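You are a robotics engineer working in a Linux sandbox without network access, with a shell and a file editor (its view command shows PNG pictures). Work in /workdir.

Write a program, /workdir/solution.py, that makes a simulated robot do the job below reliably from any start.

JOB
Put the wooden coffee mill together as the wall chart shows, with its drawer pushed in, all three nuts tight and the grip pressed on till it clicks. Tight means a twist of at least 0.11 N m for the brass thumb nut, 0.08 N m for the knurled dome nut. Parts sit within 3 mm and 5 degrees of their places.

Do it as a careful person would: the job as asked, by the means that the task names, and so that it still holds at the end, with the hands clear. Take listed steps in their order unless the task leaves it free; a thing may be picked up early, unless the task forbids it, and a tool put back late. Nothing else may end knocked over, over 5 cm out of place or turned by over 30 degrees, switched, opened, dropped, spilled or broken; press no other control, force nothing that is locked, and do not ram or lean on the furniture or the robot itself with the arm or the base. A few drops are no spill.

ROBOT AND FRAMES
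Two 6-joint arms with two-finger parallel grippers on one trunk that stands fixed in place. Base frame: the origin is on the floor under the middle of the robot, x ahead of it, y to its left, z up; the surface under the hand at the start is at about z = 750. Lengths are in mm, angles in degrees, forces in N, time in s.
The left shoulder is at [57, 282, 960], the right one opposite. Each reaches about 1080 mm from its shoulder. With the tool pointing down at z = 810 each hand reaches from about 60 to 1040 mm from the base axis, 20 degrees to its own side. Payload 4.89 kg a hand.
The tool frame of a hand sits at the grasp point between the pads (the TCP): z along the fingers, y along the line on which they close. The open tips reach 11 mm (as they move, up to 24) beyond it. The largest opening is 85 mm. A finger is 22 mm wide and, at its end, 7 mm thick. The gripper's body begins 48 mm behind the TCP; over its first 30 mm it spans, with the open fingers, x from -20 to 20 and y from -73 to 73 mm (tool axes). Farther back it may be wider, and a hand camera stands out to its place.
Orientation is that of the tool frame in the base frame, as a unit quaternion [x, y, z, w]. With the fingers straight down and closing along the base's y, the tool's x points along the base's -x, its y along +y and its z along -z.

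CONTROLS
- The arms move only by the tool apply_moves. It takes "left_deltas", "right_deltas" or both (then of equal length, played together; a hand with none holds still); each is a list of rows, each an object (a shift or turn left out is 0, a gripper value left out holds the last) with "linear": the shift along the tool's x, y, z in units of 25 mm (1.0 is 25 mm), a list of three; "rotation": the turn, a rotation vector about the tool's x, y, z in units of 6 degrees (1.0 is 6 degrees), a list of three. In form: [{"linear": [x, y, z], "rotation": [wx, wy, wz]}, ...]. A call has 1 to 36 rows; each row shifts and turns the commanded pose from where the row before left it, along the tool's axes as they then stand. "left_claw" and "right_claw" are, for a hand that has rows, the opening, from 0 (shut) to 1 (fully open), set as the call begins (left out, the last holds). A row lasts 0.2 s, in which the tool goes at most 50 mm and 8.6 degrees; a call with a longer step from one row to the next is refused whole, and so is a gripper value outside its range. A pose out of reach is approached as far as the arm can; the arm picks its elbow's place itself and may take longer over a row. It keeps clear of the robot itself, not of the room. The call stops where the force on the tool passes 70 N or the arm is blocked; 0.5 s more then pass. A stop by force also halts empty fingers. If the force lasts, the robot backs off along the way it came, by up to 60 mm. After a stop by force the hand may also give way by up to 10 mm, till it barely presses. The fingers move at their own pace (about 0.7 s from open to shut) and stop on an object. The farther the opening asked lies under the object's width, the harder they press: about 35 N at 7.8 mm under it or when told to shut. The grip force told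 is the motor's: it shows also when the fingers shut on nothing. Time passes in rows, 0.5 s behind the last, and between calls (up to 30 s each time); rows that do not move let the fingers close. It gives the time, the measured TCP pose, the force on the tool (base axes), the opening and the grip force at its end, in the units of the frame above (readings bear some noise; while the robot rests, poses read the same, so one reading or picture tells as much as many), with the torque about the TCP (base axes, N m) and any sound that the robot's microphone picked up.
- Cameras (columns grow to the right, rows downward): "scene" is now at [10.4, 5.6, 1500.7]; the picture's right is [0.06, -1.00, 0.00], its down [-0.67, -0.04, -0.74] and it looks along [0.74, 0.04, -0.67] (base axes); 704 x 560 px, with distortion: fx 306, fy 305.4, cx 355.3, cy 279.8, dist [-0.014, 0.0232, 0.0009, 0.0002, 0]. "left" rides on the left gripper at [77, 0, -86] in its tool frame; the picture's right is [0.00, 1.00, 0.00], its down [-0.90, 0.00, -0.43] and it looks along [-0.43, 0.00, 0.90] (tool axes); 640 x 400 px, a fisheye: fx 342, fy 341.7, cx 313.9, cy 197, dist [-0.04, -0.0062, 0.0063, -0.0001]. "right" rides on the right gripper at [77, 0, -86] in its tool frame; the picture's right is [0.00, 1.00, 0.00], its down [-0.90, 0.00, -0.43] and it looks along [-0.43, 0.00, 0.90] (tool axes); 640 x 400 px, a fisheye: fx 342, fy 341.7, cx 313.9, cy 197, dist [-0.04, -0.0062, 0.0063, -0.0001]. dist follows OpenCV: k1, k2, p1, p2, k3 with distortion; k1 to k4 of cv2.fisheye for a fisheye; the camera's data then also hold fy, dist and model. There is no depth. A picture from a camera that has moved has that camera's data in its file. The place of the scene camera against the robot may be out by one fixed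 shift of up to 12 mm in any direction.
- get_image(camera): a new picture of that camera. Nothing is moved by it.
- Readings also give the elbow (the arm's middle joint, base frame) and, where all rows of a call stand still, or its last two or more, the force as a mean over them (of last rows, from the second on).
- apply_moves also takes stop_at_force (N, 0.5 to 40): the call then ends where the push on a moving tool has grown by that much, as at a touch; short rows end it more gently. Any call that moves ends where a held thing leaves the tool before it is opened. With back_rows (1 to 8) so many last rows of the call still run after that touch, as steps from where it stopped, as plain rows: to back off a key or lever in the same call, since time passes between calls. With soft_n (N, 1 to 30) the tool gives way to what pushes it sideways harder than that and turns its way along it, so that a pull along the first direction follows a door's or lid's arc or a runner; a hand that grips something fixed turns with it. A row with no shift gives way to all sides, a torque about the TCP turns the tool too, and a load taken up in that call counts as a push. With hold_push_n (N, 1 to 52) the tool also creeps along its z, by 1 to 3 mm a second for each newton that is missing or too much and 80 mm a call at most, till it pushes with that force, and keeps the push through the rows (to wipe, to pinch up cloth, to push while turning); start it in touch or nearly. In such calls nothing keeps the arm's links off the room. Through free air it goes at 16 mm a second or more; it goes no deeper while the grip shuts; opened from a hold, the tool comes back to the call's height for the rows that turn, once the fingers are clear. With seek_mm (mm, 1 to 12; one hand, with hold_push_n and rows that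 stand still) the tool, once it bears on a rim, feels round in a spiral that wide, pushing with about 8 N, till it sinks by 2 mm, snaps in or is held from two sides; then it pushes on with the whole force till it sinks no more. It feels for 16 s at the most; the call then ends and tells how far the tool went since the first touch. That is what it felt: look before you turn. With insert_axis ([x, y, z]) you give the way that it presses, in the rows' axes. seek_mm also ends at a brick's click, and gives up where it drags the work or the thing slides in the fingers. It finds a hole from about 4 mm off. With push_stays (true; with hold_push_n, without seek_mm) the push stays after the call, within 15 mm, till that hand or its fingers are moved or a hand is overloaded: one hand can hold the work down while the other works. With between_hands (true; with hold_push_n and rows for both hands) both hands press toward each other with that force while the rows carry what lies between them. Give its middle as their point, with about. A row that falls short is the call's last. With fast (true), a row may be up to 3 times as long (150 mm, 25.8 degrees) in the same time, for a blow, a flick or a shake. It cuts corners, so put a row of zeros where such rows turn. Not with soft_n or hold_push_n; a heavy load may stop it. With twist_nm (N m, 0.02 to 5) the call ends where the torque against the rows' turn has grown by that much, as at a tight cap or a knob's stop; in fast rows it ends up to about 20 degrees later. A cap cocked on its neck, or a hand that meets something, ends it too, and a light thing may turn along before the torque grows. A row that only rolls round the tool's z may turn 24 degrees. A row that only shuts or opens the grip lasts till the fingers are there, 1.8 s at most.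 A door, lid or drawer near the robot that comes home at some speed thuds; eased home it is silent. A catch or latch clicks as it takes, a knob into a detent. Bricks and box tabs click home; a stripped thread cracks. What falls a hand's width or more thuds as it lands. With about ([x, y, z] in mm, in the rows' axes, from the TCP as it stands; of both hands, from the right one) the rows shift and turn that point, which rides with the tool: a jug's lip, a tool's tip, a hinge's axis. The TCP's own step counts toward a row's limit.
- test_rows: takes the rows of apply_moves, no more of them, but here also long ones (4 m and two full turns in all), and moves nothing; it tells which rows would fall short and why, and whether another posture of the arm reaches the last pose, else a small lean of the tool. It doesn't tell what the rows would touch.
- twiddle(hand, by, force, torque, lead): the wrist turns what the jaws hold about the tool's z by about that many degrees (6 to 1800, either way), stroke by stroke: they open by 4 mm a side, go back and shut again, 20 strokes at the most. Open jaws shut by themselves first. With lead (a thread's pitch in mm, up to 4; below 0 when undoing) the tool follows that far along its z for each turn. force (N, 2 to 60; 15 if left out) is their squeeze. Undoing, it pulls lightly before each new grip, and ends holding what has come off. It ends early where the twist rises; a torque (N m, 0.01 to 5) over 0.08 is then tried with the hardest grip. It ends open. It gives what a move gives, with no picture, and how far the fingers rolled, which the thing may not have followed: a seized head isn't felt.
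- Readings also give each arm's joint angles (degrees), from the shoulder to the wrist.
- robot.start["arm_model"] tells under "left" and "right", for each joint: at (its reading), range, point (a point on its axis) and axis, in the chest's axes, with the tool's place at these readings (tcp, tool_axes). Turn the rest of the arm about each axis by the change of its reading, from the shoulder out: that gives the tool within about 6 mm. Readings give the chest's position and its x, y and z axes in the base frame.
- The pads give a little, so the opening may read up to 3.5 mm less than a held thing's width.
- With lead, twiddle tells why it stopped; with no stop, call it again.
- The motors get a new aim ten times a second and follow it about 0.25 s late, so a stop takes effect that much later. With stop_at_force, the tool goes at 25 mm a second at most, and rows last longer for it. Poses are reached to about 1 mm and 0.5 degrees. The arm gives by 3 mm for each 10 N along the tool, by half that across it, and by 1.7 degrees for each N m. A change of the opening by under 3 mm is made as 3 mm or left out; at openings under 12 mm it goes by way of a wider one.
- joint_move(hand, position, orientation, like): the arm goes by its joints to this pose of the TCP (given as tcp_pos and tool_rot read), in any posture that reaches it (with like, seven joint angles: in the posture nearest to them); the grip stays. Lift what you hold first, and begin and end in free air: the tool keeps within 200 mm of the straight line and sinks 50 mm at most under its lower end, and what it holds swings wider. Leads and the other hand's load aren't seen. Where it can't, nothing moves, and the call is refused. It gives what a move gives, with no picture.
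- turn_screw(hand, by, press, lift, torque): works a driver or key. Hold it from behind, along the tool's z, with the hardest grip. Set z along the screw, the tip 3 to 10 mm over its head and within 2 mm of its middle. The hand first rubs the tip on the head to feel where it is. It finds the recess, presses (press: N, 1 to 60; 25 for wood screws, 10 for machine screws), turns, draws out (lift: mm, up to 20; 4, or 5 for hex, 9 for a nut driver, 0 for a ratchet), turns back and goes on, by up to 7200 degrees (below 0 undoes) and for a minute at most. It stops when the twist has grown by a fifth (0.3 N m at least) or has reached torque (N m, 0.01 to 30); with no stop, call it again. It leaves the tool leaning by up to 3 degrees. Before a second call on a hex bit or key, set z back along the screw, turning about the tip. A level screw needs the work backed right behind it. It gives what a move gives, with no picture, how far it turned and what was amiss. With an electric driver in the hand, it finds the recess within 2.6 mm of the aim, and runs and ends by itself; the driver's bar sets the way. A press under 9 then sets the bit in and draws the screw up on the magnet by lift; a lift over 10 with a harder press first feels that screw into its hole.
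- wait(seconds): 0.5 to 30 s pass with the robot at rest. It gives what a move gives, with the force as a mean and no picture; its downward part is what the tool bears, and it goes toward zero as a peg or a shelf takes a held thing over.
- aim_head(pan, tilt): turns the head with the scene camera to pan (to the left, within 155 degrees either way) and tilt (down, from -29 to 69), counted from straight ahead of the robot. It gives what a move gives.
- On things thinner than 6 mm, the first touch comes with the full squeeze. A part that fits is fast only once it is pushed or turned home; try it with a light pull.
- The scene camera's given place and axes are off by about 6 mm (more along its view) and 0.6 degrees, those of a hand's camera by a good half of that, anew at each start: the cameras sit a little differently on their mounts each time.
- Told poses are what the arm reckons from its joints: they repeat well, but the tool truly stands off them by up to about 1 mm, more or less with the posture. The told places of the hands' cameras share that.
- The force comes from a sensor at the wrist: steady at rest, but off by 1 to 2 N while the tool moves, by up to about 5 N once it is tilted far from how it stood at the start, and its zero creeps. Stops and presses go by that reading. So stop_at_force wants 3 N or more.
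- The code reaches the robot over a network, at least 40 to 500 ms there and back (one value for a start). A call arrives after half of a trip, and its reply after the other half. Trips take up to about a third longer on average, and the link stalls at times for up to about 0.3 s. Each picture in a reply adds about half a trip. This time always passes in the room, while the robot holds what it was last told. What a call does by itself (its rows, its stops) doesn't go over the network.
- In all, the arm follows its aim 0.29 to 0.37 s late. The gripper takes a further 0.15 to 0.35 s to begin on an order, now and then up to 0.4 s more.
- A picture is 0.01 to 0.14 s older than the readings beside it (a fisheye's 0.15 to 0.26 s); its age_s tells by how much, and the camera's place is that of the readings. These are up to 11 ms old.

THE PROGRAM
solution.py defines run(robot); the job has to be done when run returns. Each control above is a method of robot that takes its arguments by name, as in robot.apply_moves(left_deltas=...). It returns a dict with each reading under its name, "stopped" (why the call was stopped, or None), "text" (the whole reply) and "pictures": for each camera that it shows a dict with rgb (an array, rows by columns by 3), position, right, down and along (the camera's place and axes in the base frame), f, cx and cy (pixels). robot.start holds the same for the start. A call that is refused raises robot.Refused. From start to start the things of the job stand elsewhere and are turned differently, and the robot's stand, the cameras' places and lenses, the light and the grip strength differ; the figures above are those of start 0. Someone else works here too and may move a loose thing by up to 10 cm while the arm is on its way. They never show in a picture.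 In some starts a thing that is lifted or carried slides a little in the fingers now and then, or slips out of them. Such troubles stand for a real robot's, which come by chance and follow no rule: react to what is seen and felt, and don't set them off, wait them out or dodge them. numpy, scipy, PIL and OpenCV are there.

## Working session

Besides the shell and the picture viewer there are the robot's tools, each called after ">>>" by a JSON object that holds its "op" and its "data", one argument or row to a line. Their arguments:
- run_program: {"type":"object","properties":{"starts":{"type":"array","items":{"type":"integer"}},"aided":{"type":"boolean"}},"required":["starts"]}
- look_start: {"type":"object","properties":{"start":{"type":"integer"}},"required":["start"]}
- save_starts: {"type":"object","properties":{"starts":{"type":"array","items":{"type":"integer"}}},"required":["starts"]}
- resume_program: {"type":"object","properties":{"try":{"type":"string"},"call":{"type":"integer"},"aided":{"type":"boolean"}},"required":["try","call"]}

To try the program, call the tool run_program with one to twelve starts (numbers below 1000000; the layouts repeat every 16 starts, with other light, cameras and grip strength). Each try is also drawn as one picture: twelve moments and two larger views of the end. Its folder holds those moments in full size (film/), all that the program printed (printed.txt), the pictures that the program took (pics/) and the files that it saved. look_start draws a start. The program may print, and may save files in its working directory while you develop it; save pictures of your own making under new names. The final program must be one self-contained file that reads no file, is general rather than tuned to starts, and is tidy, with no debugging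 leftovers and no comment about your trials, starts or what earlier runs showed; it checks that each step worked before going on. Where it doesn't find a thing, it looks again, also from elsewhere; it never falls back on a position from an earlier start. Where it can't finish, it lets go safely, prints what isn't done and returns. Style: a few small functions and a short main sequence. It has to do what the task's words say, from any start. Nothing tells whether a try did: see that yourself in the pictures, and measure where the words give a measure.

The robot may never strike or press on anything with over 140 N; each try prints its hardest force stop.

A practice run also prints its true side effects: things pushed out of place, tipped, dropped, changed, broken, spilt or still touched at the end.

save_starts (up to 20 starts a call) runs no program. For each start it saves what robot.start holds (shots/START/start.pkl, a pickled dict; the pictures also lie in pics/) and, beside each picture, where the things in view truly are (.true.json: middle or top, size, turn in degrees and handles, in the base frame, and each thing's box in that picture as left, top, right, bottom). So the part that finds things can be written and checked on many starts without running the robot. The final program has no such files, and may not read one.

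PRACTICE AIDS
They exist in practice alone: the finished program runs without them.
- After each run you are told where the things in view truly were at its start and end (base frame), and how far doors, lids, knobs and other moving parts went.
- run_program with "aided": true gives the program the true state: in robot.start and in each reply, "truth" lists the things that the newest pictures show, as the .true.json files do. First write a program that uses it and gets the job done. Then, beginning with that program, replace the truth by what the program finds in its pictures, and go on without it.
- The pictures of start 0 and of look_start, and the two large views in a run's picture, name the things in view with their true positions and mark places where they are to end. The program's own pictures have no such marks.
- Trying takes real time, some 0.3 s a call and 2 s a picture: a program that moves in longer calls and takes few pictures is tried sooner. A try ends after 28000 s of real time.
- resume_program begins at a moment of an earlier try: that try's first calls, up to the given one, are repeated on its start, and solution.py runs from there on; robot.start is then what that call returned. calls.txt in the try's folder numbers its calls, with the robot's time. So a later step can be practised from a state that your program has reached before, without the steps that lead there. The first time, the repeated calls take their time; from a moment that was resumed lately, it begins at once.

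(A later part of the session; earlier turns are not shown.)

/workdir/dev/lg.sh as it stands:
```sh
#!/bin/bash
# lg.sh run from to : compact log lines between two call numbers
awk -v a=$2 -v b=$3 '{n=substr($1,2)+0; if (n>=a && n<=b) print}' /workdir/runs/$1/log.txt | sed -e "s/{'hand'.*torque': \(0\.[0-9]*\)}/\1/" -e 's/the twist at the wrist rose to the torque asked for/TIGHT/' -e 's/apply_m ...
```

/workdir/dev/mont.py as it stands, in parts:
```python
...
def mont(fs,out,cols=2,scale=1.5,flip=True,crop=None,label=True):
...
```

>>> {"op": "run_program", "data": {
  "starts": [128,129,130,131,132,133,134,135,136,137],
  "aided": true
}}

```text
start 128: the program ran to its end; ended at 1256 s after 451 calls; force stops 0; side effects: none; picture: runs/033_start128/film.png
truly, at the start (base frame, mm): coffee mill body middle [790.0, 120.0, 820.0], turned -90.0 degrees; grounds drawer middle [819.0, 331.0, 773.0], turned -90.0 degrees; black bridge middle [794.0, 237.0, 765.0], turned 0.0 degrees; mill spindle middle [827.0, -115.0, 813.0], turned -90.0 degrees; grinding ring middle [899.0, -111.0, 764.0], turned -90.0 degrees; copper hopper middle [887.0, -13.0, 773.0], turned -90.0 degrees; white spacer middle [723.0, -59.0, 760.0], turned -153.0 degrees; setting wheel middle [746.0, 11.0, 758.0], turned 59.0 degrees; mill crank middle [814.0, -23.0, 765.0], turned -90.0 degrees; brass thumb nut middle [724.0, 359.0, 761.0], turned -90.0 degrees; brass thumb nut middle [724.0, 307.0, 761.0], turned -90.0 degrees; knurled dome nut middle [765.0, -109.0, 764.0], turned -90.0 degrees; wooden crank grip middle [720.0, -118.0, 767.0], turned -62.0 degrees; mug middle [770.0, 445.0, 797.0], turned 110.0 degrees; tall glass middle [790.0, 550.0, 825.0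], turned -90.0 degrees; left mill tray middle [794.0, 297.0, 756.0], turned -90.0 degrees
truly, at the end (base frame, mm): coffee mill body middle [686.0, 118.0, 820.0], turned -91.0 degrees; grounds drawer middle [664.0, 118.0, 781.0], turned -91.0 degrees; black bridge middle [686.0, 118.0, 878.0], turned -91.0 degrees; mill spindle middle [686.0, 118.0, 863.0], turned -174.0 degrees; grinding ring middle [686.0, 118.0, 834.0], turned -62.0 degrees; copper hopper middle [686.0, 118.0, 855.0], turned -77.0 degrees; white spacer middle [686.0, 118.0, 890.0], turned -168.0 degrees; setting wheel middle [686.0, 118.0, 900.0], turned -40.0 degrees; mill crank middle [685.0, 84.0, 915.0], turned -91.0 degrees; brass thumb nut middle [685.0, 69.0, 889.0], turned -112.0 degrees; brass thumb nut middle [687.0, 167.0, 889.0], turned -114.0 degrees; knurled dome nut middle [686.0, 118.0, 924.0], turned 168.0 degrees; wooden crank grip middle [684.0, 48.0, 927.0], turned -46.0 degrees; mug middle [770.0, 445.0, 797.0], turned 110.0 degrees; tall glass middle [790.0, 550.0, 825.0], turned -90.0 degrees; left mill tray middle [794.0, 297.0, 756.0], turned -90.0 degrees
The coffee mill is put together.

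start 129: the program ran to its end; ended at 268 s after 77 calls; force stops 0; side effects: none; picture: runs/033_start129/film.png
truly, at the start (base frame, mm): coffee mill body middle [840.0, -30.0, 820.0], turned -90.0 degrees; grounds drawer middle [869.0, 181.0, 773.0], turned -90.0 degrees; black bridge middle [844.0, 87.0, 765.0], turned 0.0 degrees; mill spindle middle [877.0, -265.0, 813.0], turned -90.0 degrees; grinding ring middle [949.0, -261.0, 764.0], turned -90.0 degrees; copper hopper middle [937.0, -163.0, 773.0], turned -90.0 degrees; white spacer middle [768.0, -266.0, 760.0], turned -77.0 degrees; setting wheel middle [815.0, -145.0, 758.0], turned -90.0 degrees; mill crank middle [864.0, -173.0, 765.0], turned -90.0 degrees; brass thumb nut middle [771.0, 137.0, 761.0], turned -21.0 degrees; brass thumb nut middle [742.0, 62.0, 757.0], turned -92.0 degrees; knurled dome nut middle [823.0, -280.0, 764.0], turned -77.0 degrees; wooden crank grip middle [717.0, -108.0, 763.0], turned -104.0 degrees; bar spoon middle [775.0, -460.0, 754.0], turned 88.0 degrees
truly, at the end (base frame, mm): coffee mill body middle [840.0, -30.0, 820.0], turned -90.0 degrees; grounds drawer middle [869.0, 181.0, 773.0], turned -90.0 degrees; black bridge middle [844.0, 87.0, 765.0], turned 0.0 degrees; mill spindle middle [877.0, -265.0, 813.0], turned -90.0 degrees; grinding ring middle [949.0, -261.0, 764.0], turned -90.0 degrees; copper hopper middle [937.0, -163.0, 773.0], turned -90.0 degrees; white spacer middle [768.0, -266.0, 760.0], turned -77.0 degrees; setting wheel middle [815.0, -145.0, 758.0], turned -90.0 degrees; mill crank middle [864.0, -173.0, 765.0], turned -90.0 degrees; brass thumb nut middle [771.0, 137.0, 761.0], turned -21.0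 degrees; brass thumb nut middle [742.0, 62.0, 757.0], turned -92.0 degrees; knurled dome nut middle [823.0, -280.0, 764.0], turned -77.0 degrees; wooden crank grip middle [717.0, -108.0, 763.0], turned -104.0 degrees; bar spoon middle [775.0, -460.0, 754.0], turned 88.0 degrees
Mishap: there was no way to take the right thumb nut where it lay
Mishap: there was no way to take the right thumb nut where it lay
Mishap: there was no way to take the right thumb nut where it lay
Mishap: there was no way to take the right thumb nut where it lay
Mishap: there was no way to take the right thumb nut where it lay
Mishap: there was no way to take the right thumb nut where it lay
Mishap: there was no way to take the right thumb nut where it lay
Mishap: there was no way to take the right thumb nut where it lay
Not done: giving up on the right thumb nut

start 130: the program ran to its end; ended at 1444 s after 450 calls; force stops 0; side effects: none; picture: runs/033_start130/film.png
truly, at the start (base frame, mm): coffee mill body middle [790.0, 70.0, 820.0], turned -90.0 degrees; grounds drawer middle [819.0, 281.0, 773.0], turned -90.0 degrees; black bridge middle [794.0, 187.0, 765.0], turned 0.0 degrees; mill spindle middle [827.0, -165.0, 813.0], turned -90.0 degrees; grinding ring middle [899.0, -161.0, 764.0], turned -90.0 degrees; copper hopper middle [887.0, -63.0, 773.0], turned -90.0 degrees; white spacer middle [766.0, -170.0, 760.0], turned -60.0 degrees; setting wheel middle [764.0, -83.0, 758.0], turned -96.0 degrees; mill crank middle [814.0, -73.0, 765.0], turned -90.0 degrees; brass thumb nut middle [724.0, 309.0, 761.0], turned -90.0 degrees; brass thumb nut middle [724.0, 257.0, 761.0], turned -90.0 degrees; knurled dome nut middle [718.0, -52.0, 764.0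], turned -149.0 degrees; wooden crank grip middle [725.0, -173.0, 767.0], turned 77.0 degrees; mug middle [770.0, 395.0, 797.0], turned 110.0 degrees; bar spoon middle [725.0, -360.0, 754.0], turned 88.0 degrees; left mill tray middle [794.0, 247.0, 756.0], turned -90.0 degrees
truly, at the end (base frame, mm): coffee mill body middle [684.0, 69.0, 820.0], turned -92.0 degrees; grounds drawer middle [662.0, 68.0, 781.0], turned -92.0 degrees; black bridge middle [684.0, 70.0, 878.0], turned -91.0 degrees; mill spindle middle [684.0, 69.0, 863.0], turned 179.0 degrees; grinding ring middle [684.0, 69.0, 834.0], turned -62.0 degrees; copper hopper middle [684.0, 70.0, 855.0], turned -77.0 degrees; white spacer middle [684.0, 69.0, 890.0], turned -81.0 degrees; setting wheel middle [684.0, 69.0, 900.0], turned -155.0 degrees; mill crank middle [683.0, 35.0, 915.0], turned -92.0 degrees; brass thumb nut middle [682.0, 20.0, 889.0], turned -128.0 degrees; brass thumb nut middle [685.0, 118.0, 889.0], turned -70.0 degrees; knurled dome nut middle [684.0, 69.0, 924.0], turned -115.0 degrees; wooden crank grip middle [682.0, 0.0, 927.0], turned -38.0 degrees; mug middle [770.0, 395.0, 797.0], turned 110.0 degrees; bar spoon middle [725.0, -360.0, 754.0], turned 88.0 degrees; left mill tray middle [794.0, 247.0, 756.0], turned -90.0 degrees
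Mishap: the left thumb nut is not where it was
The coffee mill is put together.

start 131: the program ran to its end; ended at 1282 s after 449 calls; force stops 0; side effects: none; picture: runs/033_start131/film.png
truly, at the start (base frame, mm): coffee mill body middle [790.0, 70.0, 820.0], turned -90.0 degrees; grounds drawer middle [819.0, 281.0, 773.0], turned -90.0 degrees; black bridge middle [794.0, 187.0, 765.0], turned 0.0 degrees; mill spindle middle [827.0, -165.0, 813.0], turned -90.0 degrees; grinding ring middle [899.0, -161.0, 764.0], turned -90.0 degrees; copper hopper middle [887.0, -63.0, 773.0], turned -90.0 degrees; white spacer middle [771.0, -99.0, 760.0], turned -90.0 degrees; setting wheel middle [765.0, -45.0, 758.0], turned -90.0 degrees; mill crank middle [814.0, -73.0, 765.0], turned -90.0 degrees; brass thumb nut middle [724.0, 309.0, 761.0], turned -90.0 degrees; brass thumb nut middle [731.0, 233.0, 761.0], turned 140.0 degrees; knurled dome nut middle [765.0, -159.0, 764.0], turned -90.0 degrees; wooden crank grip middle [674.0, 38.0, 763.0], turned 68.0 degrees; mug middle [770.0, 395.0, 797.0], turned 110.0 degrees; left mill tray middle [794.0, 247.0, 756.0], turned -90.0 degrees; bar spoon middle [725.0, -360.0, 754.0], turned 88.0 degrees
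truly, at the end (base frame, mm): coffee mill body middle [684.0, 71.0, 820.0], turned -91.0 degrees; grounds drawer middle [662.0, 72.0, 781.0], turned -91.0 degrees; black bridge middle [684.0, 71.0, 878.0], turned -90.0 degrees; mill spindle middle [684.0, 71.0, 863.0], turned -168.0 degrees; grinding ring middle [684.0, 71.0, 834.0], turned -61.0 degrees; copper hopper middle [684.0, 72.0, 855.0], turned -46.0 degrees; white spacer middle [684.0, 71.0, 890.0], turned -145.0 degrees; setting wheel middle [684.0, 71.0, 900.0], turned -8.0 degrees; mill crank middle [683.0, 37.0, 915.0], turned -90.0 degrees; brass thumb nut middle [684.0, 22.0, 889.0], turned -122.0 degrees; brass thumb nut middle [684.0, 120.0, 889.0], turned 114.0 degrees; knurled dome nut middle [683.0, 71.0, 924.0], turned 175.0 degrees; wooden crank grip middle [683.0, 2.0, 927.0], turned -113.0 degrees; mug middle [770.0, 395.0, 797.0], turned 110.0 degrees; left mill tray middle [794.0, 247.0, 756.0], turned -90.0 degrees; bar spoon middle [725.0, -360.0, 754.0], turned 88.0 degrees
Mishap: the setting wheel slipped out of the fingers
The coffee mill is put together.

start 132: the program ran to its end; ended at 1160 s after 412 calls; force stops 0; side effects: none; picture: runs/033_start132/film.png
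truly, at the start (base frame, mm): coffee mill body middle [790.0, -30.0, 820.0], turned -90.0 degrees; grounds drawer middle [819.0, 181.0, 773.0], turned -90.0 degrees; black bridge middle [794.0, 87.0, 765.0], turned 0.0 degrees; mill spindle middle [827.0, -265.0, 813.0], turned -90.0 degrees; grinding ring middle [899.0, -261.0, 764.0], turned -90.0 degrees; copper hopper middle [887.0, -163.0, 773.0], turned -90.0 degrees; white spacer middle [767.0, -229.0, 760.0], turned -138.0 degrees; setting wheel middle [765.0, -145.0, 758.0], turned -90.0 degrees; mill crank middle [814.0, -173.0, 765.0], turned -90.0 degrees; brass thumb nut middle [724.0, 209.0, 761.0], turned -90.0 degrees; brass thumb nut middle [724.0, 157.0, 761.0], turned -90.0 degrees; knurled dome nut middle [770.0, -268.0, 764.0], turned -147.0 degrees; wooden crank grip middle [726.0, -227.0, 770.0], turned -90.0 degrees; mug middle [770.0, 295.0, 797.0], turned 110.0 degrees; paper straw middle [773.0, 481.0, 858.0], turned -84.0 degrees; tall glass middle [790.0, 400.0, 825.0], turned -90.0 degrees
truly, at the end (base frame, mm): coffee mill body middle [686.0, -33.0, 820.0], turned -93.0 degrees; grounds drawer middle [665.0, -32.0, 781.0], turned -93.0 degrees; black bridge middle [686.0, -33.0, 878.0], turned -93.0 degrees; mill spindle middle [686.0, -33.0, 864.0], turned -174.0 degrees; grinding ring middle [686.0, -33.0, 834.0], turned -63.0 degrees; copper hopper middle [685.0, -33.0, 855.0], turned -82.0 degrees; white spacer middle [686.0, -33.0, 890.0], turned -177.0 degrees; setting wheel middle [686.0, -33.0, 900.0], turned 167.0 degrees; mill crank middle [684.0, -67.0, 915.0], turned -92.0 degrees; brass thumb nut middle [684.0, -82.0, 889.0], turned -114.0 degrees; brass thumb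 nut middle [689.0, 16.0, 889.0], turned -121.0 degrees; knurled dome nut middle [685.0, -33.0, 924.0], turned 83.0 degrees; wooden crank grip middle [683.0, -102.0, 927.0], turned -93.0 degrees; mug middle [770.0, 295.0, 797.0], turned 110.0 degrees; paper straw middle [773.0, 481.0, 858.0], turned -84.0 degrees; tall glass middle [790.0, 400.0, 825.0], turned -90.0 degrees
The coffee mill is put together.

start 133: the program ran to its end; ended at 1379 s after 456 calls; force stops 0; side effects: none; picture: runs/033_start133/film.png
truly, at the start (base frame, mm): coffee mill body middle [790.0, -30.0, 820.0], turned -90.0 degrees; grounds drawer middle [819.0, 181.0, 773.0], turned -90.0 degrees; black bridge middle [794.0, 87.0, 765.0], turned 0.0 degrees; mill spindle middle [827.0, -265.0, 813.0], turned -90.0 degrees; grinding ring middle [899.0, -261.0, 764.0], turned -90.0 degrees; copper hopper middle [887.0, -163.0, 773.0], turned -90.0 degrees; white spacer middle [785.0, -264.0, 760.0], turned 47.0 degrees; setting wheel middle [765.0, -145.0, 758.0], turned -90.0 degrees; mill crank middle [814.0, -173.0, 765.0], turned -90.0 degrees; brass thumb nut middle [724.0, 209.0, 761.0], turned -90.0 degrees; brass thumb nut middle [726.0, 147.0, 761.0], turned 83.0 degrees; knurled dome nut middle [721.0, -171.0, 764.0], turned 131.0 degrees; wooden crank grip middle [658.0, -233.0, 763.0], turned -179.0 degrees; mug middle [770.0, 295.0, 797.0], turned 110.0 degrees; left mill tray middle [794.0, 147.0, 756.0], turned -90.0 degrees; tall glass middle [790.0, 400.0, 825.0], turned -90.0 degrees
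truly, at the end (base frame, mm): coffee mill body middle [684.0, -33.0, 820.0], turned -92.0 degrees; grounds drawer middle [663.0, -32.0, 781.0], turned -92.0 degrees; black bridge middle [684.0, -33.0, 878.0], turned -93.0 degrees; mill spindle middle [684.0, -33.0, 863.0], turned -175.0 degrees; grinding ring middle [685.0, -34.0, 834.0], turned -62.0 degrees; copper hopper middle [684.0, -33.0, 855.0], turned -62.0 degrees; white spacer middle [684.0, -33.0, 890.0], turned -42.0 degrees; setting wheel middle [684.0, -33.0, 900.0], turned 163.0 degrees; mill crank middle [682.0, -67.0, 915.0], turned -93.0 degrees; brass thumb nut middle [682.0, -82.0, 889.0], turned -128.0 degrees; brass thumb nut middle [686.0, 16.0, 889.0], turned 21.0 degrees; knurled dome nut middle [684.0, -33.0, 924.0], turned 91.0 degrees; wooden crank grip middle [680.0, -102.0, 927.0], turned -48.0 degrees; mug middle [770.0, 295.0, 797.0], turned 110.0 degrees; left mill tray middle [794.0, 147.0, 756.0], turned -90.0 degrees; tall glass middle [790.0, 400.0, 825.0], turned -90.0 degrees
Mishap: the crank is not on its seat
The coffee mill is put together.

start 134: the program ran to its end; ended at 1379 s after 469 calls; force stops 0; side effects: none; picture: runs/033_start134/film.png
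truly, at the start (base frame, mm): coffee mill body middle [790.0, -80.0, 820.0], turned -90.0 degrees; grounds drawer middle [819.0, 131.0, 773.0], turned -90.0 degrees; black bridge middle [794.0, 37.0, 765.0], turned 0.0 degrees; mill spindle middle [829.0, -306.0, 813.0], turned -91.0 degrees; grinding ring middle [901.0, -303.0, 764.0], turned -91.0 degrees; copper hopper middle [890.0, -205.0, 773.0], turned -91.0 degrees; white spacer middle [694.0, -190.0, 756.0], turned 92.0 degrees; setting wheel middle [771.0, -253.0, 758.0], turned -157.0 degrees; mill crank middle [817.0, -214.0, 765.0], turned -91.0 degrees; brass thumb nut middle [724.0, 159.0, 761.0], turned -90.0 degrees; brass thumb nut middle [724.0, 107.0, 761.0], turned -90.0 degrees; knurled dome nut middle [767.0, -300.0, 764.0], turned -91.0 degrees; wooden crank grip middle [727.0, -264.0, 767.0], turned 116.0 degrees; bar spoon middle [725.0, -510.0, 754.0], turned 88.0 degrees; blue ice cream ball middle [813.0, -420.0, 779.0], turned -10.0 degrees; green ice cream ball middle [831.0, -389.0, 779.0], turned -50.0 degrees
truly, at the end (base frame, mm): coffee mill body middle [685.0, -76.0, 820.0], turned -90.0 degrees; grounds drawer middle [663.0, -77.0, 781.0], turned -90.0 degrees; black bridge middle [685.0, -75.0, 878.0], turned -91.0 degrees; mill spindle middle [685.0, -76.0, 863.0], turned -124.0 degrees; grinding ring middle [684.0, -76.0, 834.0], turned -62.0 degrees; copper hopper middle [685.0, -75.0, 855.0], turned -61.0 degrees; white spacer middle [685.0, -76.0, 890.0], turned 64.0 degrees; setting wheel middle [685.0, -76.0, 900.0], turned 129.0 degrees; mill crank middle [685.0, -110.0, 915.0], turned -89.0 degrees; brass thumb nut middle [685.0, -27.0, 889.0], turned -56.0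 degrees; brass thumb nut middle [684.0, -125.0, 889.0], turned -177.0 degrees; knurled dome nut middle [685.0, -76.0, 924.0], turned -26.0 degrees; wooden crank grip middle [685.0, -145.0, 927.0], turned -156.0 degrees; bar spoon middle [725.0, -510.0, 754.0], turned 88.0 degrees; blue ice cream ball middle [813.0, -420.0, 779.0], turned -10.0 degrees; green ice cream ball middle [831.0, -389.0, 779.0], turned -50.0 degrees
The coffee mill is put together.

start 135: the program ran to its end; ended at 1415 s after 527 calls; force stops 0; side effects: none; picture: runs/033_start135/film.png
truly, at the start (base frame, mm): coffee mill body middle [787.0, -30.0, 820.0], turned -91.0 degrees; grounds drawer middle [819.0, 181.0, 773.0], turned -90.0 degrees; black bridge middle [794.0, 87.0, 765.0], turned 0.0 degrees; mill spindle middle [839.0, -264.0, 813.0], turned -90.0 degrees; grinding ring middle [911.0, -261.0, 764.0], turned -90.0 degrees; copper hopper middle [899.0, -163.0, 773.0], turned -90.0 degrees; white spacer middle [792.0, -271.0, 760.0], turned 75.0 degrees; setting wheel middle [735.0, -158.0, 758.0], turned 9.0 degrees; mill crank middle [826.0, -172.0, 765.0], turned -90.0 degrees; brass thumb nut middle [724.0, 209.0, 761.0], turned -90.0 degrees; brass thumb nut middle [722.0, 125.0, 761.0], turned -86.0 degrees; knurled dome nut middle [755.0, -272.0, 764.0], turned -6.0 degrees; wooden crank grip middle [738.0, -208.0, 767.0], turned -61.0 degrees; bar spoon middle [725.0, -460.0, 754.0], turned 88.0 degrees; blue ice cream ball middle [813.0, -370.0, 779.0], turned -10.0 degrees; mug middle [770.0, 295.0, 797.0], turned 110.0 degrees
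truly, at the end (base frame, mm): coffee mill body middle [685.0, -29.0, 820.0], turned -90.0 degrees; grounds drawer middle [664.0, -29.0, 781.0], turned -90.0 degrees; black bridge middle [686.0, -28.0, 878.0], turned -90.0 degrees; mill spindle middle [686.0, -29.0, 863.0], turned -168.0 degrees; grinding ring middle [685.0, -29.0, 834.0], turned -60.0 degrees; copper hopper middle [685.0, -28.0, 855.0], turned -76.0 degrees; white spacer middle [686.0, -29.0, 890.0], turned -41.0 degrees; setting wheel middle [686.0, -29.0, 900.0], turned -6.0 degrees; mill crank middle [686.0, -63.0, 915.0], turned -90.0 degrees; brass thumb nut middle [685.0, 20.0, 889.0], turned -60.0 degrees; brass thumb nut middle [685.0, -78.0, 889.0], turned -153.0 degrees; knurled dome nut middle [686.0, -29.0, 924.0], turned -133.0 degrees; wooden crank grip middle [686.0, -98.0, 927.0], turned -117.0 degrees; bar spoon middle [725.0, -460.0, 754.0], turned 88.0 degrees; blue ice cream ball middle [813.0, -370.0, 779.0], turned -10.0 degrees; mug middle [770.0, 295.0, 797.0], turned 110.0 degrees
Mishap: the bridge slipped out of the fingers
Mishap: the left thumb nut slipped out of the fingers
Mishap: there was no way to take the left thumb nut where it lay
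The coffee mill is put together.

start 136: the program ran to its end; ended at 1369 s after 457 calls; force stops 0; side effects: none; picture: runs/033_start136/film.png
truly, at the start (base frame, mm): coffee mill body middle [854.0, 16.0, 820.0], turned -85.0 degrees; grounds drawer middle [869.0, 231.0, 773.0], turned -90.0 degrees; black bridge middle [844.0, 137.0, 765.0], turned 0.0 degrees; mill spindle middle [877.0, -215.0, 813.0], turned -90.0 degrees; grinding ring middle [949.0, -211.0, 764.0], turned -90.0 degrees; copper hopper middle [937.0, -113.0, 773.0], turned -90.0 degrees; white spacer middle [821.0, -149.0, 760.0], turned -90.0 degrees; setting wheel middle [815.0, -95.0, 758.0], turned -90.0 degrees; mill crank middle [864.0, -123.0, 765.0], turned -90.0 degrees; brass thumb nut middle [774.0, 259.0, 761.0], turned -90.0 degrees; brass thumb nut middle [742.0, 132.0, 757.0], turned 61.0 degrees; knurled dome nut middle [815.0, -209.0, 764.0], turned -90.0 degrees; wooden crank grip middle [777.0, -192.0, 767.0], turned 108.0 degrees; bar spoon middle [775.0, -410.0, 754.0], turned 88.0 degrees; blue ice cream ball middle [863.0, -320.0, 779.0], turned -10.0 degrees
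truly, at the end (base frame, mm): coffee mill body middle [740.0, 19.0, 820.0], turned -91.0 degrees; grounds drawer middle [718.0, 18.0, 781.0], turned -91.0 degrees; black bridge middle [740.0, 19.0, 878.0], turned -91.0 degrees; mill spindle middle [740.0, 19.0, 863.0], turned -173.0 degrees; grinding ring middle [740.0, 19.0, 834.0], turned -60.0 degrees; copper hopper middle [740.0, 19.0, 855.0], turned -76.0 degrees; white spacer middle [740.0, 19.0, 890.0], turned -148.0 degrees; setting wheel middle [740.0, 19.0, 900.0], turned 168.0 degrees; mill crank middle [739.0, -15.0, 915.0], turned -91.0 degrees; brass thumb nut middle [741.0, 68.0, 889.0], turned -60.0 degrees; brass thumb nut middle [739.0, -30.0, 889.0], turned -19.0 degrees; knurled dome nut middle [740.0, 19.0, 924.0], turned -86.0 degrees; wooden crank grip middle [739.0, -50.0, 927.0], turned -137.0 degrees; bar spoon middle [775.0, -410.0, 754.0], turned 88.0 degrees; blue ice cream ball middle [863.0, -320.0, 779.0], turned -10.0 degrees
Mishap: the fingers did not get the right thumb nut
The coffee mill is put together.

start 137: the program ran to its end; ended at 1361 s after 426 calls; force stops 0; side effects: none; picture: runs/033_start137/film.png
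truly, at the start (base frame, mm): coffee mill body middle [740.0, 120.0, 820.0], turned -90.0 degrees; grounds drawer middle [759.0, 328.0, 773.0], turned -91.0 degrees; black bridge middle [733.0, 235.0, 765.0], turned -1.0 degrees; mill spindle middle [777.0, -115.0, 813.0], turned -90.0 degrees; grinding ring middle [849.0, -111.0, 764.0], turned -90.0 degrees; copper hopper middle [837.0, -13.0, 773.0], turned -90.0 degrees; white spacer middle [721.0, -49.0, 760.0], turned -90.0 degrees; setting wheel middle [715.0, 5.0, 758.0], turned -90.0 degrees; mill crank middle [764.0, -23.0, 765.0], turned -90.0 degrees; brass thumb nut middle [665.0, 358.0, 761.0], turned -91.0 degrees; brass thumb nut middle [664.0, 306.0, 761.0], turned -91.0 degrees; knurled dome nut middle [715.0, -109.0, 764.0], turned -90.0 degrees; wooden crank grip middle [587.0, 32.0, 763.0], turned 164.0 degrees; blue ice cream ball middle [763.0, -220.0, 779.0], turned -10.0 degrees; bar spoon middle [675.0, -310.0, 754.0], turned 88.0 degrees; green ice cream ball middle [781.0, -188.0, 779.0], turned -50.0 degrees
truly, at the end (base frame, mm): coffee mill body middle [624.0, 116.0, 820.0], turned -93.0 degrees; grounds drawer middle [602.0, 116.0, 781.0], turned -93.0 degrees; black bridge middle [624.0, 117.0, 878.0], turned -93.0 degrees; mill spindle middle [624.0, 116.0, 863.0], turned -175.0 degrees; grinding ring middle [624.0, 116.0, 834.0], turned -63.0 degrees; copper hopper middle [624.0, 116.0, 855.0], turned -78.0 degrees; white spacer middle [624.0, 116.0, 890.0], turned -146.0 degrees; setting wheel middle [624.0, 116.0, 900.0], turned 166.0 degrees; mill crank middle [622.0, 82.0, 915.0], turned -93.0 degrees; brass thumb nut middle [621.0, 67.0, 889.0], turned -111.0 degrees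; brass thumb nut middle [626.0, 165.0, 889.0], turned -130.0 degrees; knurled dome nut middle [624.0, 116.0, 924.0], turned 164.0 degrees; wooden crank grip middle [620.0, 47.0, 927.0], turned 87.0 degrees; blue ice cream ball middle [763.0, -220.0, 779.0], turned -10.0 degrees; bar spoon middle [675.0, -310.0, 754.0], turned 88.0 degrees; green ice cream ball middle [781.0, -188.0, 779.0], turned -50.0 degrees
The coffee mill is put together.
```

```bash
cd /workdir/dev; ./lg.sh 033_start129 0 45 170; for s in 130 133 136; do echo == $s; n=$(grep -m1 MISHAP ../runs/033_start$s/log.txt | cut -d' ' -f1 | tr -d '#'); ./lg.sh 033_start$s $((n-9)) $((n+9)) 170; done; tail -qn1 ../runs/033_start*/log.txt
```

```text
#5 t8 find_mill True [0.54, 0.54, 0.54] [837.4 -32.3 750. ][ 0. 0. -0.7] ERR [-2.6 -2.3 1. ] (true z750.0 yaw -90.0 tilt 0)
#24 t58 find_mill True [0.53, 0.53, 0.53] [838.8 -30.4 750. ][ 0. 0. -0.2] ERR [-1.2 -0.4 1. ] (true z750.0 yaw -90.0 tilt 0)
#24 t58 find hopper True need 0.4 [0.47, 0.46, 0.46, 0.25] [ 934. -163.7 754. ][0. 0. 0.] ERR [-2.8 -0.7 0. ] (true z754.0 yaw -90.0 tilt 0)
#24 t58 find grip True need 0.4 [0.62, 0.61, 0.61, 0.61] [720.1 -92.4 763.1][ 82.4 62.4 -79.6] ERR [-1.4 -0.3 -0.5] lean 92 (true z750.0 yaw -104.0 tilt 91)
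#24 t58 find drawer True need 0.4 [0.63, 0.63, 0.38, 0.38] [834.6 180.4 754. ][0. 0. 0.4] ERR [-1.7 -0.4 0.2] (true z754.0 yaw -90.0 tilt 0)
#24 t58 find bridge True need 0.4 [0.57, 0.57, 0.57, 0.57] [843.6 86.8 761. ][0. 0. 0.5] ERR [-0.4 -0.2 0. ] (true z761.0 yaw 0.0 tilt 0)
#24 t58 find left thumb nut True need 0.4 [0.55, 0.54, 0.54, 0.54] [770.3 136.3 754. ][0. 0. 0.] ERR [-0.6 -0.7 0. ] (true z754.0 yaw -21.0 tilt 0)
#24 t58 find right thumb nut True need 0.4 [0.48, 0.48, 0.48, 0.48] [741.6 62.5 750. ][0. 0. 0.] ERR [-0.4 0.5 0. ] (true z750.0 yaw -92.0 tilt 0)
#24 t58 find spacer True need 0.4 [0.41, 0.41, 0.08, 0.08] [ 766.2 -265.9 754. ][0. 0. 0.] ERR [-1.7 0.1 0. ] (true z754.0 yaw -77.0 tilt 0)
#24 t58 find crank False need 0.4 [0.37, 0.37, 0.34, 0.34] [ 860.7 -139.8 754. ][ 0. 0. -90.] ERR [-3.3 -0.2 0. ] (true z754.0 yaw -90.0 tilt 0)
#24 t58 find grinding ring False need 0.4 [0.37, 0.37, 0.36, 0.36] [ 946.3 -261.2 754. ][0. 0. 0.] ERR [-2.6 -0.2 0.5] (true z754.0 yaw -90.0 tilt 0)
#24 t58 find setting wheel True need 0.4 [0.46, 0.46, 0.46, 0.45] [ 812.9 -145.4 754. ][0. 0. 0.] ERR [-2. -0.4 0.4] (true z754.0 yaw -90.0 tilt 0)
#24 t58 find spindle True need 0.4 [0.41, 0.41, 0.19, 0.19] [ 876. -265.7 754. ][0. 0. 0.] ERR [-1. -0.7 0.5] (true z754.0 yaw -90.0 tilt 0)
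#24 t58 find dome nut False need 0.4 [0.38, 0.38, 0.35, 0.32] [746.1 74.4 750. ][0. 0. 0.] ERR [-76.9 354.4 -4. ] (true z754.0 yaw -77.0 tilt 0)
#24 t58 find crank True need 0.25 [0.38, 0.38, 0.35, 0.34] [ 860.7 -139.8 754. ][ 0. 0. -90.] ERR [-3.3 -0.2 0. ] (true z754.0 yaw -90.0 tilt 0)
#24 t58 find grinding ring True need 0.25 [0.4, 0.4, 0.4, 0.39] [ 945.5 -261.3 754. ][0. 0. 0.] ERR [-3.4 -0.3 0.5] (true z754.0 yaw -90.0 tilt 0)
#24 t58 find dome nut True need 0.25 [0.43, 0.4, 0.39, 0.38] [733.6 78.3 760.2][ 1.9 86.3 -2. ] ERR [-79.4 357.9 -3.2] lean 86 (true z754.0 yaw -77.0 tilt 0)
#24 t58 plan right thumb nut left inf
#24 t58 plan right thumb nut right inf
#24 t58 DRAG right thumb nut [741.6 62.5 750. ][0. 0. 0.]
#24 t58 dragged [741.6 62.5 750. ][0. 0. 0.]
#24 t58 MISHAP there was no way to take the right thumb nut where it lay | last fit 0.62
#34 t108 find right thumb nut True need 0.4 [0.0] [741.1 63.4 750. ][0. 0. 0.] ERR [-0.8 1.4 0. ] (true z750.0 yaw -92.0 tilt 0)
#34 t108 plan right thumb nut left inf
#34 t108 plan right thumb nut right inf
#34 t108 DRAG right thumb nut [741.1 63.4 750. ][0. 0. 0.]
#34 t108 dragged [741.1 63.4 750. ][0. 0. 0.]
#34 t108 MISHAP there was no way to take the right thumb nut where it lay | last fit 0.69
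#40 t131 find right thumb nut True need 0.4 [0.0] [741.4 63.3 750. ][0. 0. 0.] ERR [-0.5 1.3 0. ] (true z750.0 yaw -92.0 tilt 0)
#40 t131 plan right thumb nut left inf
#40 t131 plan right thumb nut right inf
#40 t131 DRAG right thumb nut [741.4 63.3 750. ][0. 0. 0.]
#40 t131 dragged [741.4 63.3 750. ][0. 0. 0.]
#40 t131 MISHAP there was no way to take the right thumb nut where it lay | last fit 0.42
== 130
#153 t365 load bridge True [0.73, 0.55] shift [-0.3 -0. -0.1] turn [ 0. 0.3 -0. ] gap 22.0 ERR [-0.4 -0.8 -0.5] (true z896.0 yaw -89.0 tilt 1)
#153 t365 mill True 0.75 moved [ 0.1 -0.4] [682.7 69.7 750. ][0. 0. 0.7] ERR [-0.3 -0.3 1. ] (true z750.0 yaw -90.0 tilt 0)
#155 t372 {saf: 4} [683. 69.5 900.9] F [-0.6 0.2 0.5] | row 17 (left hand): touch
#155 t372 lower True [683. 69. 901.] y-90 t-1 off [ 0.1 0.1 -0.6] F [-0.6 0.2 0.5]
#158 t376 mill True 0.71 moved [0.2 0.4] [682.9 70.1 750. ][0. 0. 0.3] ERR [-0.1 0.1 1. ] (true z750.0 yaw -90.0 tilt 0)
#158 t376 seated bridge True True 0.80 [ 1. -0.2 -0.6][-0.1 0.4 0.5] ERR [-0.1 0.1 -0. ] (true z874.0 yaw -89.0 tilt 0)
#158 t376 STEP start_thumb_nut left thumb nut wall 827
#158 t376 plan left thumb nut left 3.6 [725. 257. 783.] y0 t0 tips [0. 0. 5.1]
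#161 t383 find left thumb nut False need 0.25 [0.0, 0.0] [723.6 254.5 754. ][0. 0. 0.] ERR [ -0.4 -54.5 0. ] (true z754.0 yaw -90.0 tilt 0)
#161 t383 MISHAP the left thumb nut is not where it was | last fit 0.06
#169 t401 find left thumb nut True need 0.4 [0.0] [819.9 238.7 754. ][0. 0. 0.] ERR [-0.1 0.7 0. ] (true z754.0 yaw -89.0 tilt 0)
#169 t401 plan left thumb nut left 2.6 [820. 239. 783.] y-45 t0 tips [ 0. -0. 5.1]
== 133
#322 t961 load crank True [0.52, 0.61] shift [-0.2 -0.1 0.3] turn [ 0. 0.2 -0.1] gap 12.0 ERR [ 0.8 -0.1 0.3] (true z942.0 yaw -15.0 tilt 2)
#322 t961 mill True 0.64 moved [ 0.4 -0. ] [682.8 -32.4 750. ][ 0. 0. -0.9] ERR [-1.2 -0.4 1. ] (true z750.0 yaw -91.0 tilt 0)
#324 t964 load crank True [0.59, 0.6] shift [-0. -0. 0.5] turn [ 0. 0.6 -0.1] gap 12.0 ERR [ 0.5 -0.8 -0.4] lean 1 (true z930.0 yaw -16.0 tilt 2)
#324 t964 mill True 0.60 moved [0.5 0.3] [683.3 -32.1 750. ][ 0. 0. -0.2] ERR [-0.7 -0.1 1. ] (true z750.0 yaw -91.0 tilt 0)
#326 t966 load crank True [0.56, 0.58] shift [0.1 0.1 0.4] turn [ 0. 0.6 -0. ] gap 12.0 ERR [ 0.3 -0.4 -0.6] lean 1 (true z927.0 yaw -15.0 tilt 2)
#326 t966 mill True 0.55 moved [-0.1 -0.3] [683.1 -32.5 750. ][ 0. 0. -0.7] ERR [-0.9 -0.5 1. ] (true z750.0 yaw -91.0 tilt 0)
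#328 t973 {saf: 4} [705.7 -38.1 931.7] F [0.9 0.2 1.2] | row 19 (right hand): touch
#328 t973 lower True [705. -38. 933.] y-16 t1 off [ 0.4 0.4 -0.8] F [0.9 0.2 1.2]
#331 t976 mill True 0.58 moved [-0.1 -0.3] [683.1 -32.8 750. ][ 0. 0. -0.8] ERR [-0.9 -0.8 1. ] (true z750.0 yaw -91.0 tilt 0)
#331 t976 seated crank False False 0.40 [ 1. -0. 6.6][-0.4 -1.4 0.3] ERR [-2.8 -0.9 3. ] (true z896.0 yaw -16.0 tilt 8)
#331 t976 MISHAP the crank is not on its seat | last fit 0.40
#334 t981 mill True 0.68 moved [0.1 0.5] [683.2 -32.2 750. ][ 0. 0. -0.9] ERR [-0.8 -0.2 1. ] (true z750.0 yaw -91.0 tilt 0)
#334 t981 seated crank True True 0.40 [0.4 0.3 0.9][ 2.9 -0.2 0.5] ERR [-2.7 -0.4 3. ] (true z896.0 yaw -16.0 tilt 8)
#334 t981 STEP screw_dome_nut_on dome nut wall 1665
#334 t981 plan dome nut right 4.8 [ 726. -172. 781.] y0 t0 tips [6. 0. 3.]
#337 t987 find dome nut True need 0.25 [0.55, 0.48, 0.37, 0.34] [ 720.9 -171.2 754. ][0. 0. 0.] ERR [-0.1 -0.2 0. ] (true z754.0 yaw 131.0 tilt 0)
#337 t987 plan dome nut right 3.8 [ 727. -171. 781.] y0 t0 tips [6. 0. 3.]
== 136
#195 t546 twiddle 0.15 [739.3 69.1 912.1] F [0.3 1.1 0.4] | fingers rolled: 1000.0 / strokes: 7
#196 t548 STEP start_thumb_nut right thumb nut wall 1045
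#196 t548 plan right thumb nut left 2.2 [653. 257. 779.] y-45 t0 tips [0. 0. 5.1]
#200 t554 find right thumb nut True need 0.25 [0.69, 0.56, 0.48, 0.45] [653.3 256. 750. ][ 0. 0. -45.] ERR [ 0.3 -1. 0. ] (true z750.0 yaw 17.0 tilt 0)
#200 t554 plan right thumb nut left 2.1 [653. 256. 779.] y-45 t0 tips [ 0. -0. 5.1]
#203 t561 MISHAP the fingers did not get the right thumb nut | last fit 0.53
#211 t575 find right thumb nut True need 0.4 [0.55, 0.55, 0.54, 0.47] [634.7 173.5 750. ][0. 0. 0.] ERR [ 0.8 -0.5 0. ] (true z750.0 yaw 11.0 tilt 0)
#211 t575 plan right thumb nut left 2.6 [635. 174. 779.] y-45 t0 tips [ 0. -0. 5.1]
#451 t1256 END wall 2554 cpu 138 mem 280
#77 t267 END wall 741 cpu 222 mem 281
#450 t1444 END wall 2855 cpu 180 mem 270
#449 t1282 END wall 2818 cpu 152 mem 281
#412 t1160 END wall 2307 cpu 133 mem 270
#456 t1379 END wall 2768 cpu 139 mem 280
#469 t1378 END wall 2897 cpu 148 mem 270
#527 t1414 END wall 2768 cpu 200 mem 270
#457 t1369 END wall 2760 cpu 150 mem 280
#426 t1361 END wall 2528 cpu 144 mem 280
```

```bash
cd /workdir/runs/033_start129; ls pics | head -30; ls o*; cat /workdir/dev/mont.py
```

```text
000_left.json
000_left.png
000_right.json
000_right.png
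000_scene.json
000_scene.png
001_left.json
001_left.png
002_right.json
002_right.png
006_right.json
006_right.png
013_left.json
013_left.png
018_left.json
018_left.png
025_right.json
025_right.png
030_right.json
030_right.png
037_left.json
037_left.png
040_left.json
040_left.png
044_left.json
044_left.png
047_left.json
047_left.png
049_left.json
049_left.png
import cv2,sys,numpy as np
def mont(fs,out,cols=2,scale=1.5,flip=True,crop=None,label=True):
    ims=[]
    for f in fs:
        im=cv2.imread(f) if isinstance(f,str) else f
        if flip: im=im[::-1,::-1].copy()
        if crop: im=im[crop[1]:crop[3],crop[0]:crop[2]]
        im=cv2.resize(im,None,fx=scale,fy=scale,interpolation=cv2.INTER_CUBIC)
        if label and isinstance(f,str): cv2.putText(im,f.split('/')[-1][:-4],(5,18),0,0.6,(0,255,255),2)
        ims.append(im)
    h=max(i.shape[0] for i in ims); w=max(i.shape[1] for i in ims)
    ims=[cv2.copyMakeBorder(i,0,h-i.shape[0],0,w-i.shape[1],0) for i in ims]
    while len(ims)%cols: ims.append(np.zeros_like(ims[0]))
    cv2.imwrite(out,np.vstack([np.hstack(ims[i:i+cols]) for i in range(0,len(ims),cols)]))ls: cannot access 'o*': No such file or directory
```

```bash
cd /workdir/runs/033_start129/pics; python3 -c "
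import sys; sys.path.insert(0,'/workdir/dev')
from mont import mont
mont(['013_left.png','018_left.png','025_right.png','030_right.png'],'/tmp/m.png',2,1.3,flip=False)"
```

```text
(no output)
```

View /tmp/m.png

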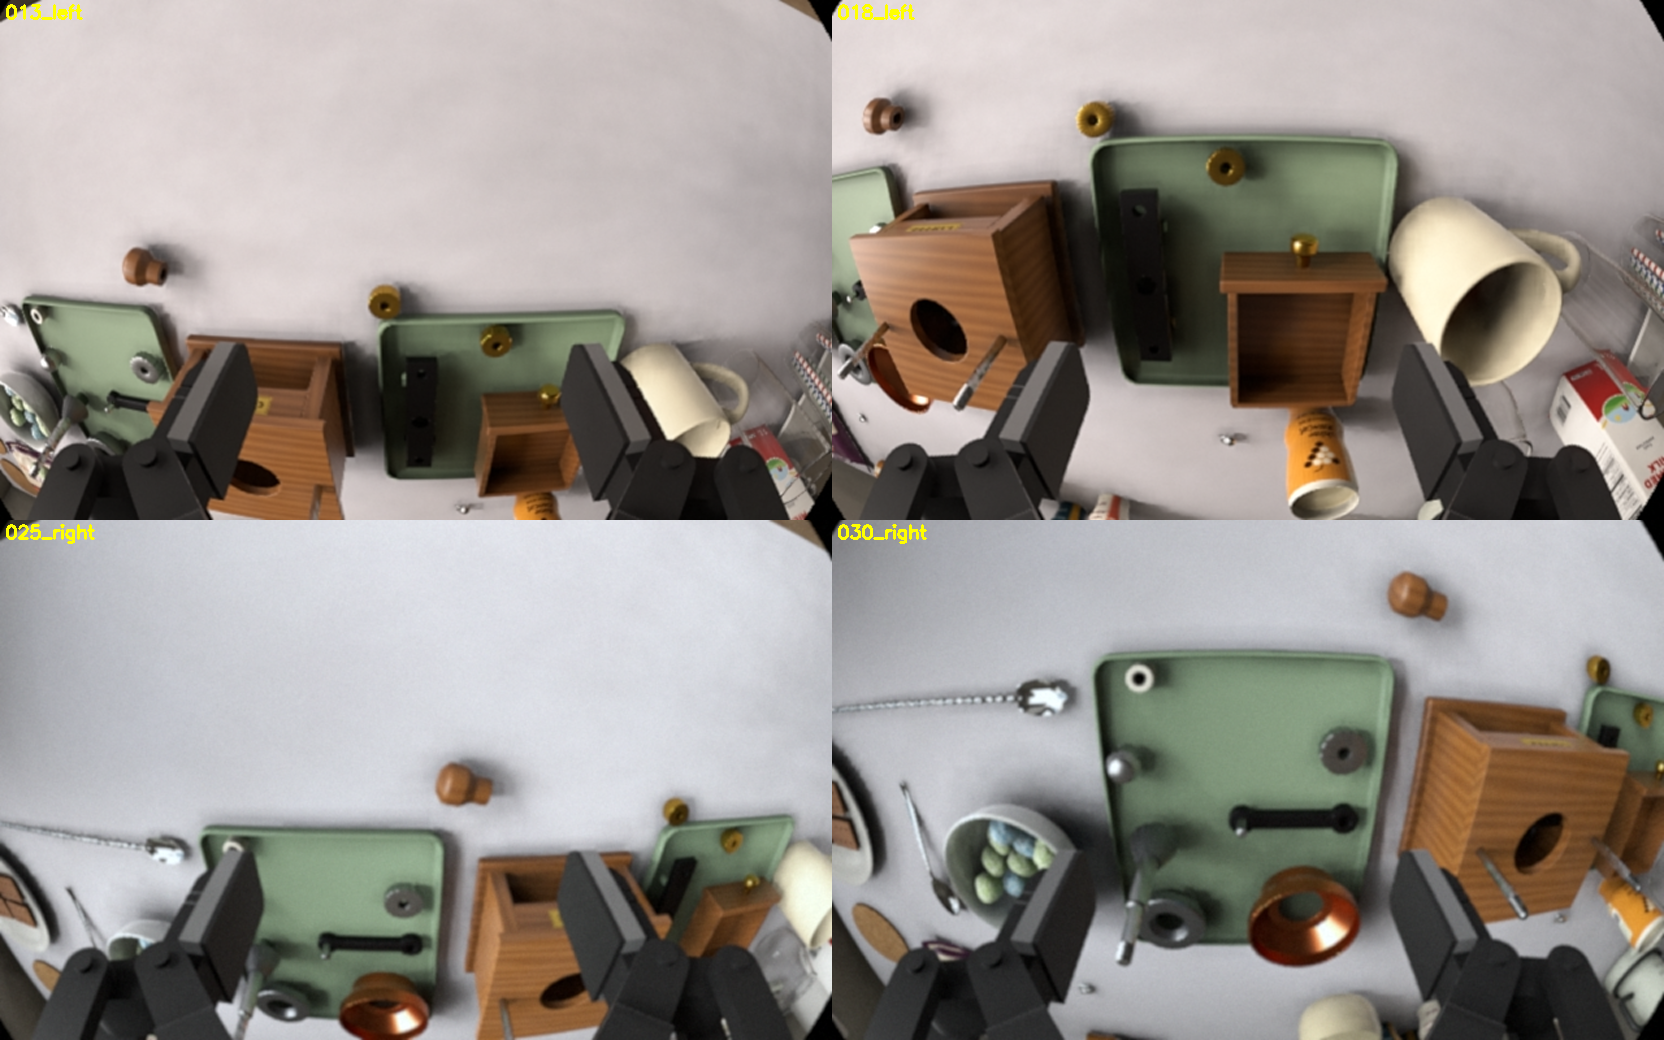

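```bash
cd /workdir/dev; cat sv2.py | head -40; ls ../runs/033_start129 | tr '\n' ' '; ls ../runs/033_start129/pics/*true* 2>/dev/null | head -3; head -c 600 ../runs/033_start129/pics/013_left.json; ls ../runs/017_start17 | head -20 | tr '\n' ' '; ls ../runs/*/survey.pkl | wc -l
```

```text
import sys
exec(open('/workdir/dev/sv.py').read().split("if __name__")[0])
for run in sys.argv[1:]:
    s = int(run.split('start')[1]); TT = true_things(s); views = tour_views(run); part = mill_parts()[7]; out = []
    paints = {v: v.painted(part.paint) for v in views}
    for name in ('white spacer', 'knurled dome nut'):
        t = [t for t in TT if t['name'] == name][0]; best = None
        cells = grid(span(15, 2.5), span(15, 2.5), [0]) + [*t['centre'][:2], t['foot_top_z'][0]]
        T, sc = search(part, views, cells, [], part.resting(0))[0]
        if T is None: out.append('none'); continue
        core = carry(T, part.shape.core)
        worth = {view: np.isfinite(view.pick(paints[view], core)).mean() / norm(view.eye - core[0]) for view in views}
        for v in [view for view in sorted(views, key=worth.get)[-2:] if worth[view] >= .6 * max(worth.values())]:
            T2, _ = fit(part.shape, T, [v], part.give(T))
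            mouth = np.nanmean(v.pick(v.colour[..., 1], carry(T2, circle(0, 0, 12, 1.5, 1)[:, :3]))); rim = np.nanmedian(v.pick(v.colour[..., 1], carry(T2, circle(0, 0, 12, 6.2, 2)[:, :3])))
            out.append('%.2f' % (mouth / rim))
        out.append('(%.2f) |' % sc)
    print(run, *out)
calls.txt f034_11025.pkl f040_11025.pkl f046_11025.pkl f053_11025.pkl f059_11025.pkl f066_11025.pkl f074_11025.pkl film film.png log.txt pics printed.txt solution.py {"position": [591.3, 77.9, 1012.2], "right": [0.0003, 1.0, -0.0001], "down": [0.9024, -0.0003, 0.4308], "along": [0.4308, -0.0003, -0.9024], "f": 342.0, "cx": 313.9, "cy": 197.0, "fy": 341.7, "dist": [-0.04, -0.0062, 0.0063, -0.0001], "model": "fisheye", "age_s": 0.212}calls.txt film.png printed.txt solution.py survey.pkl 17
```

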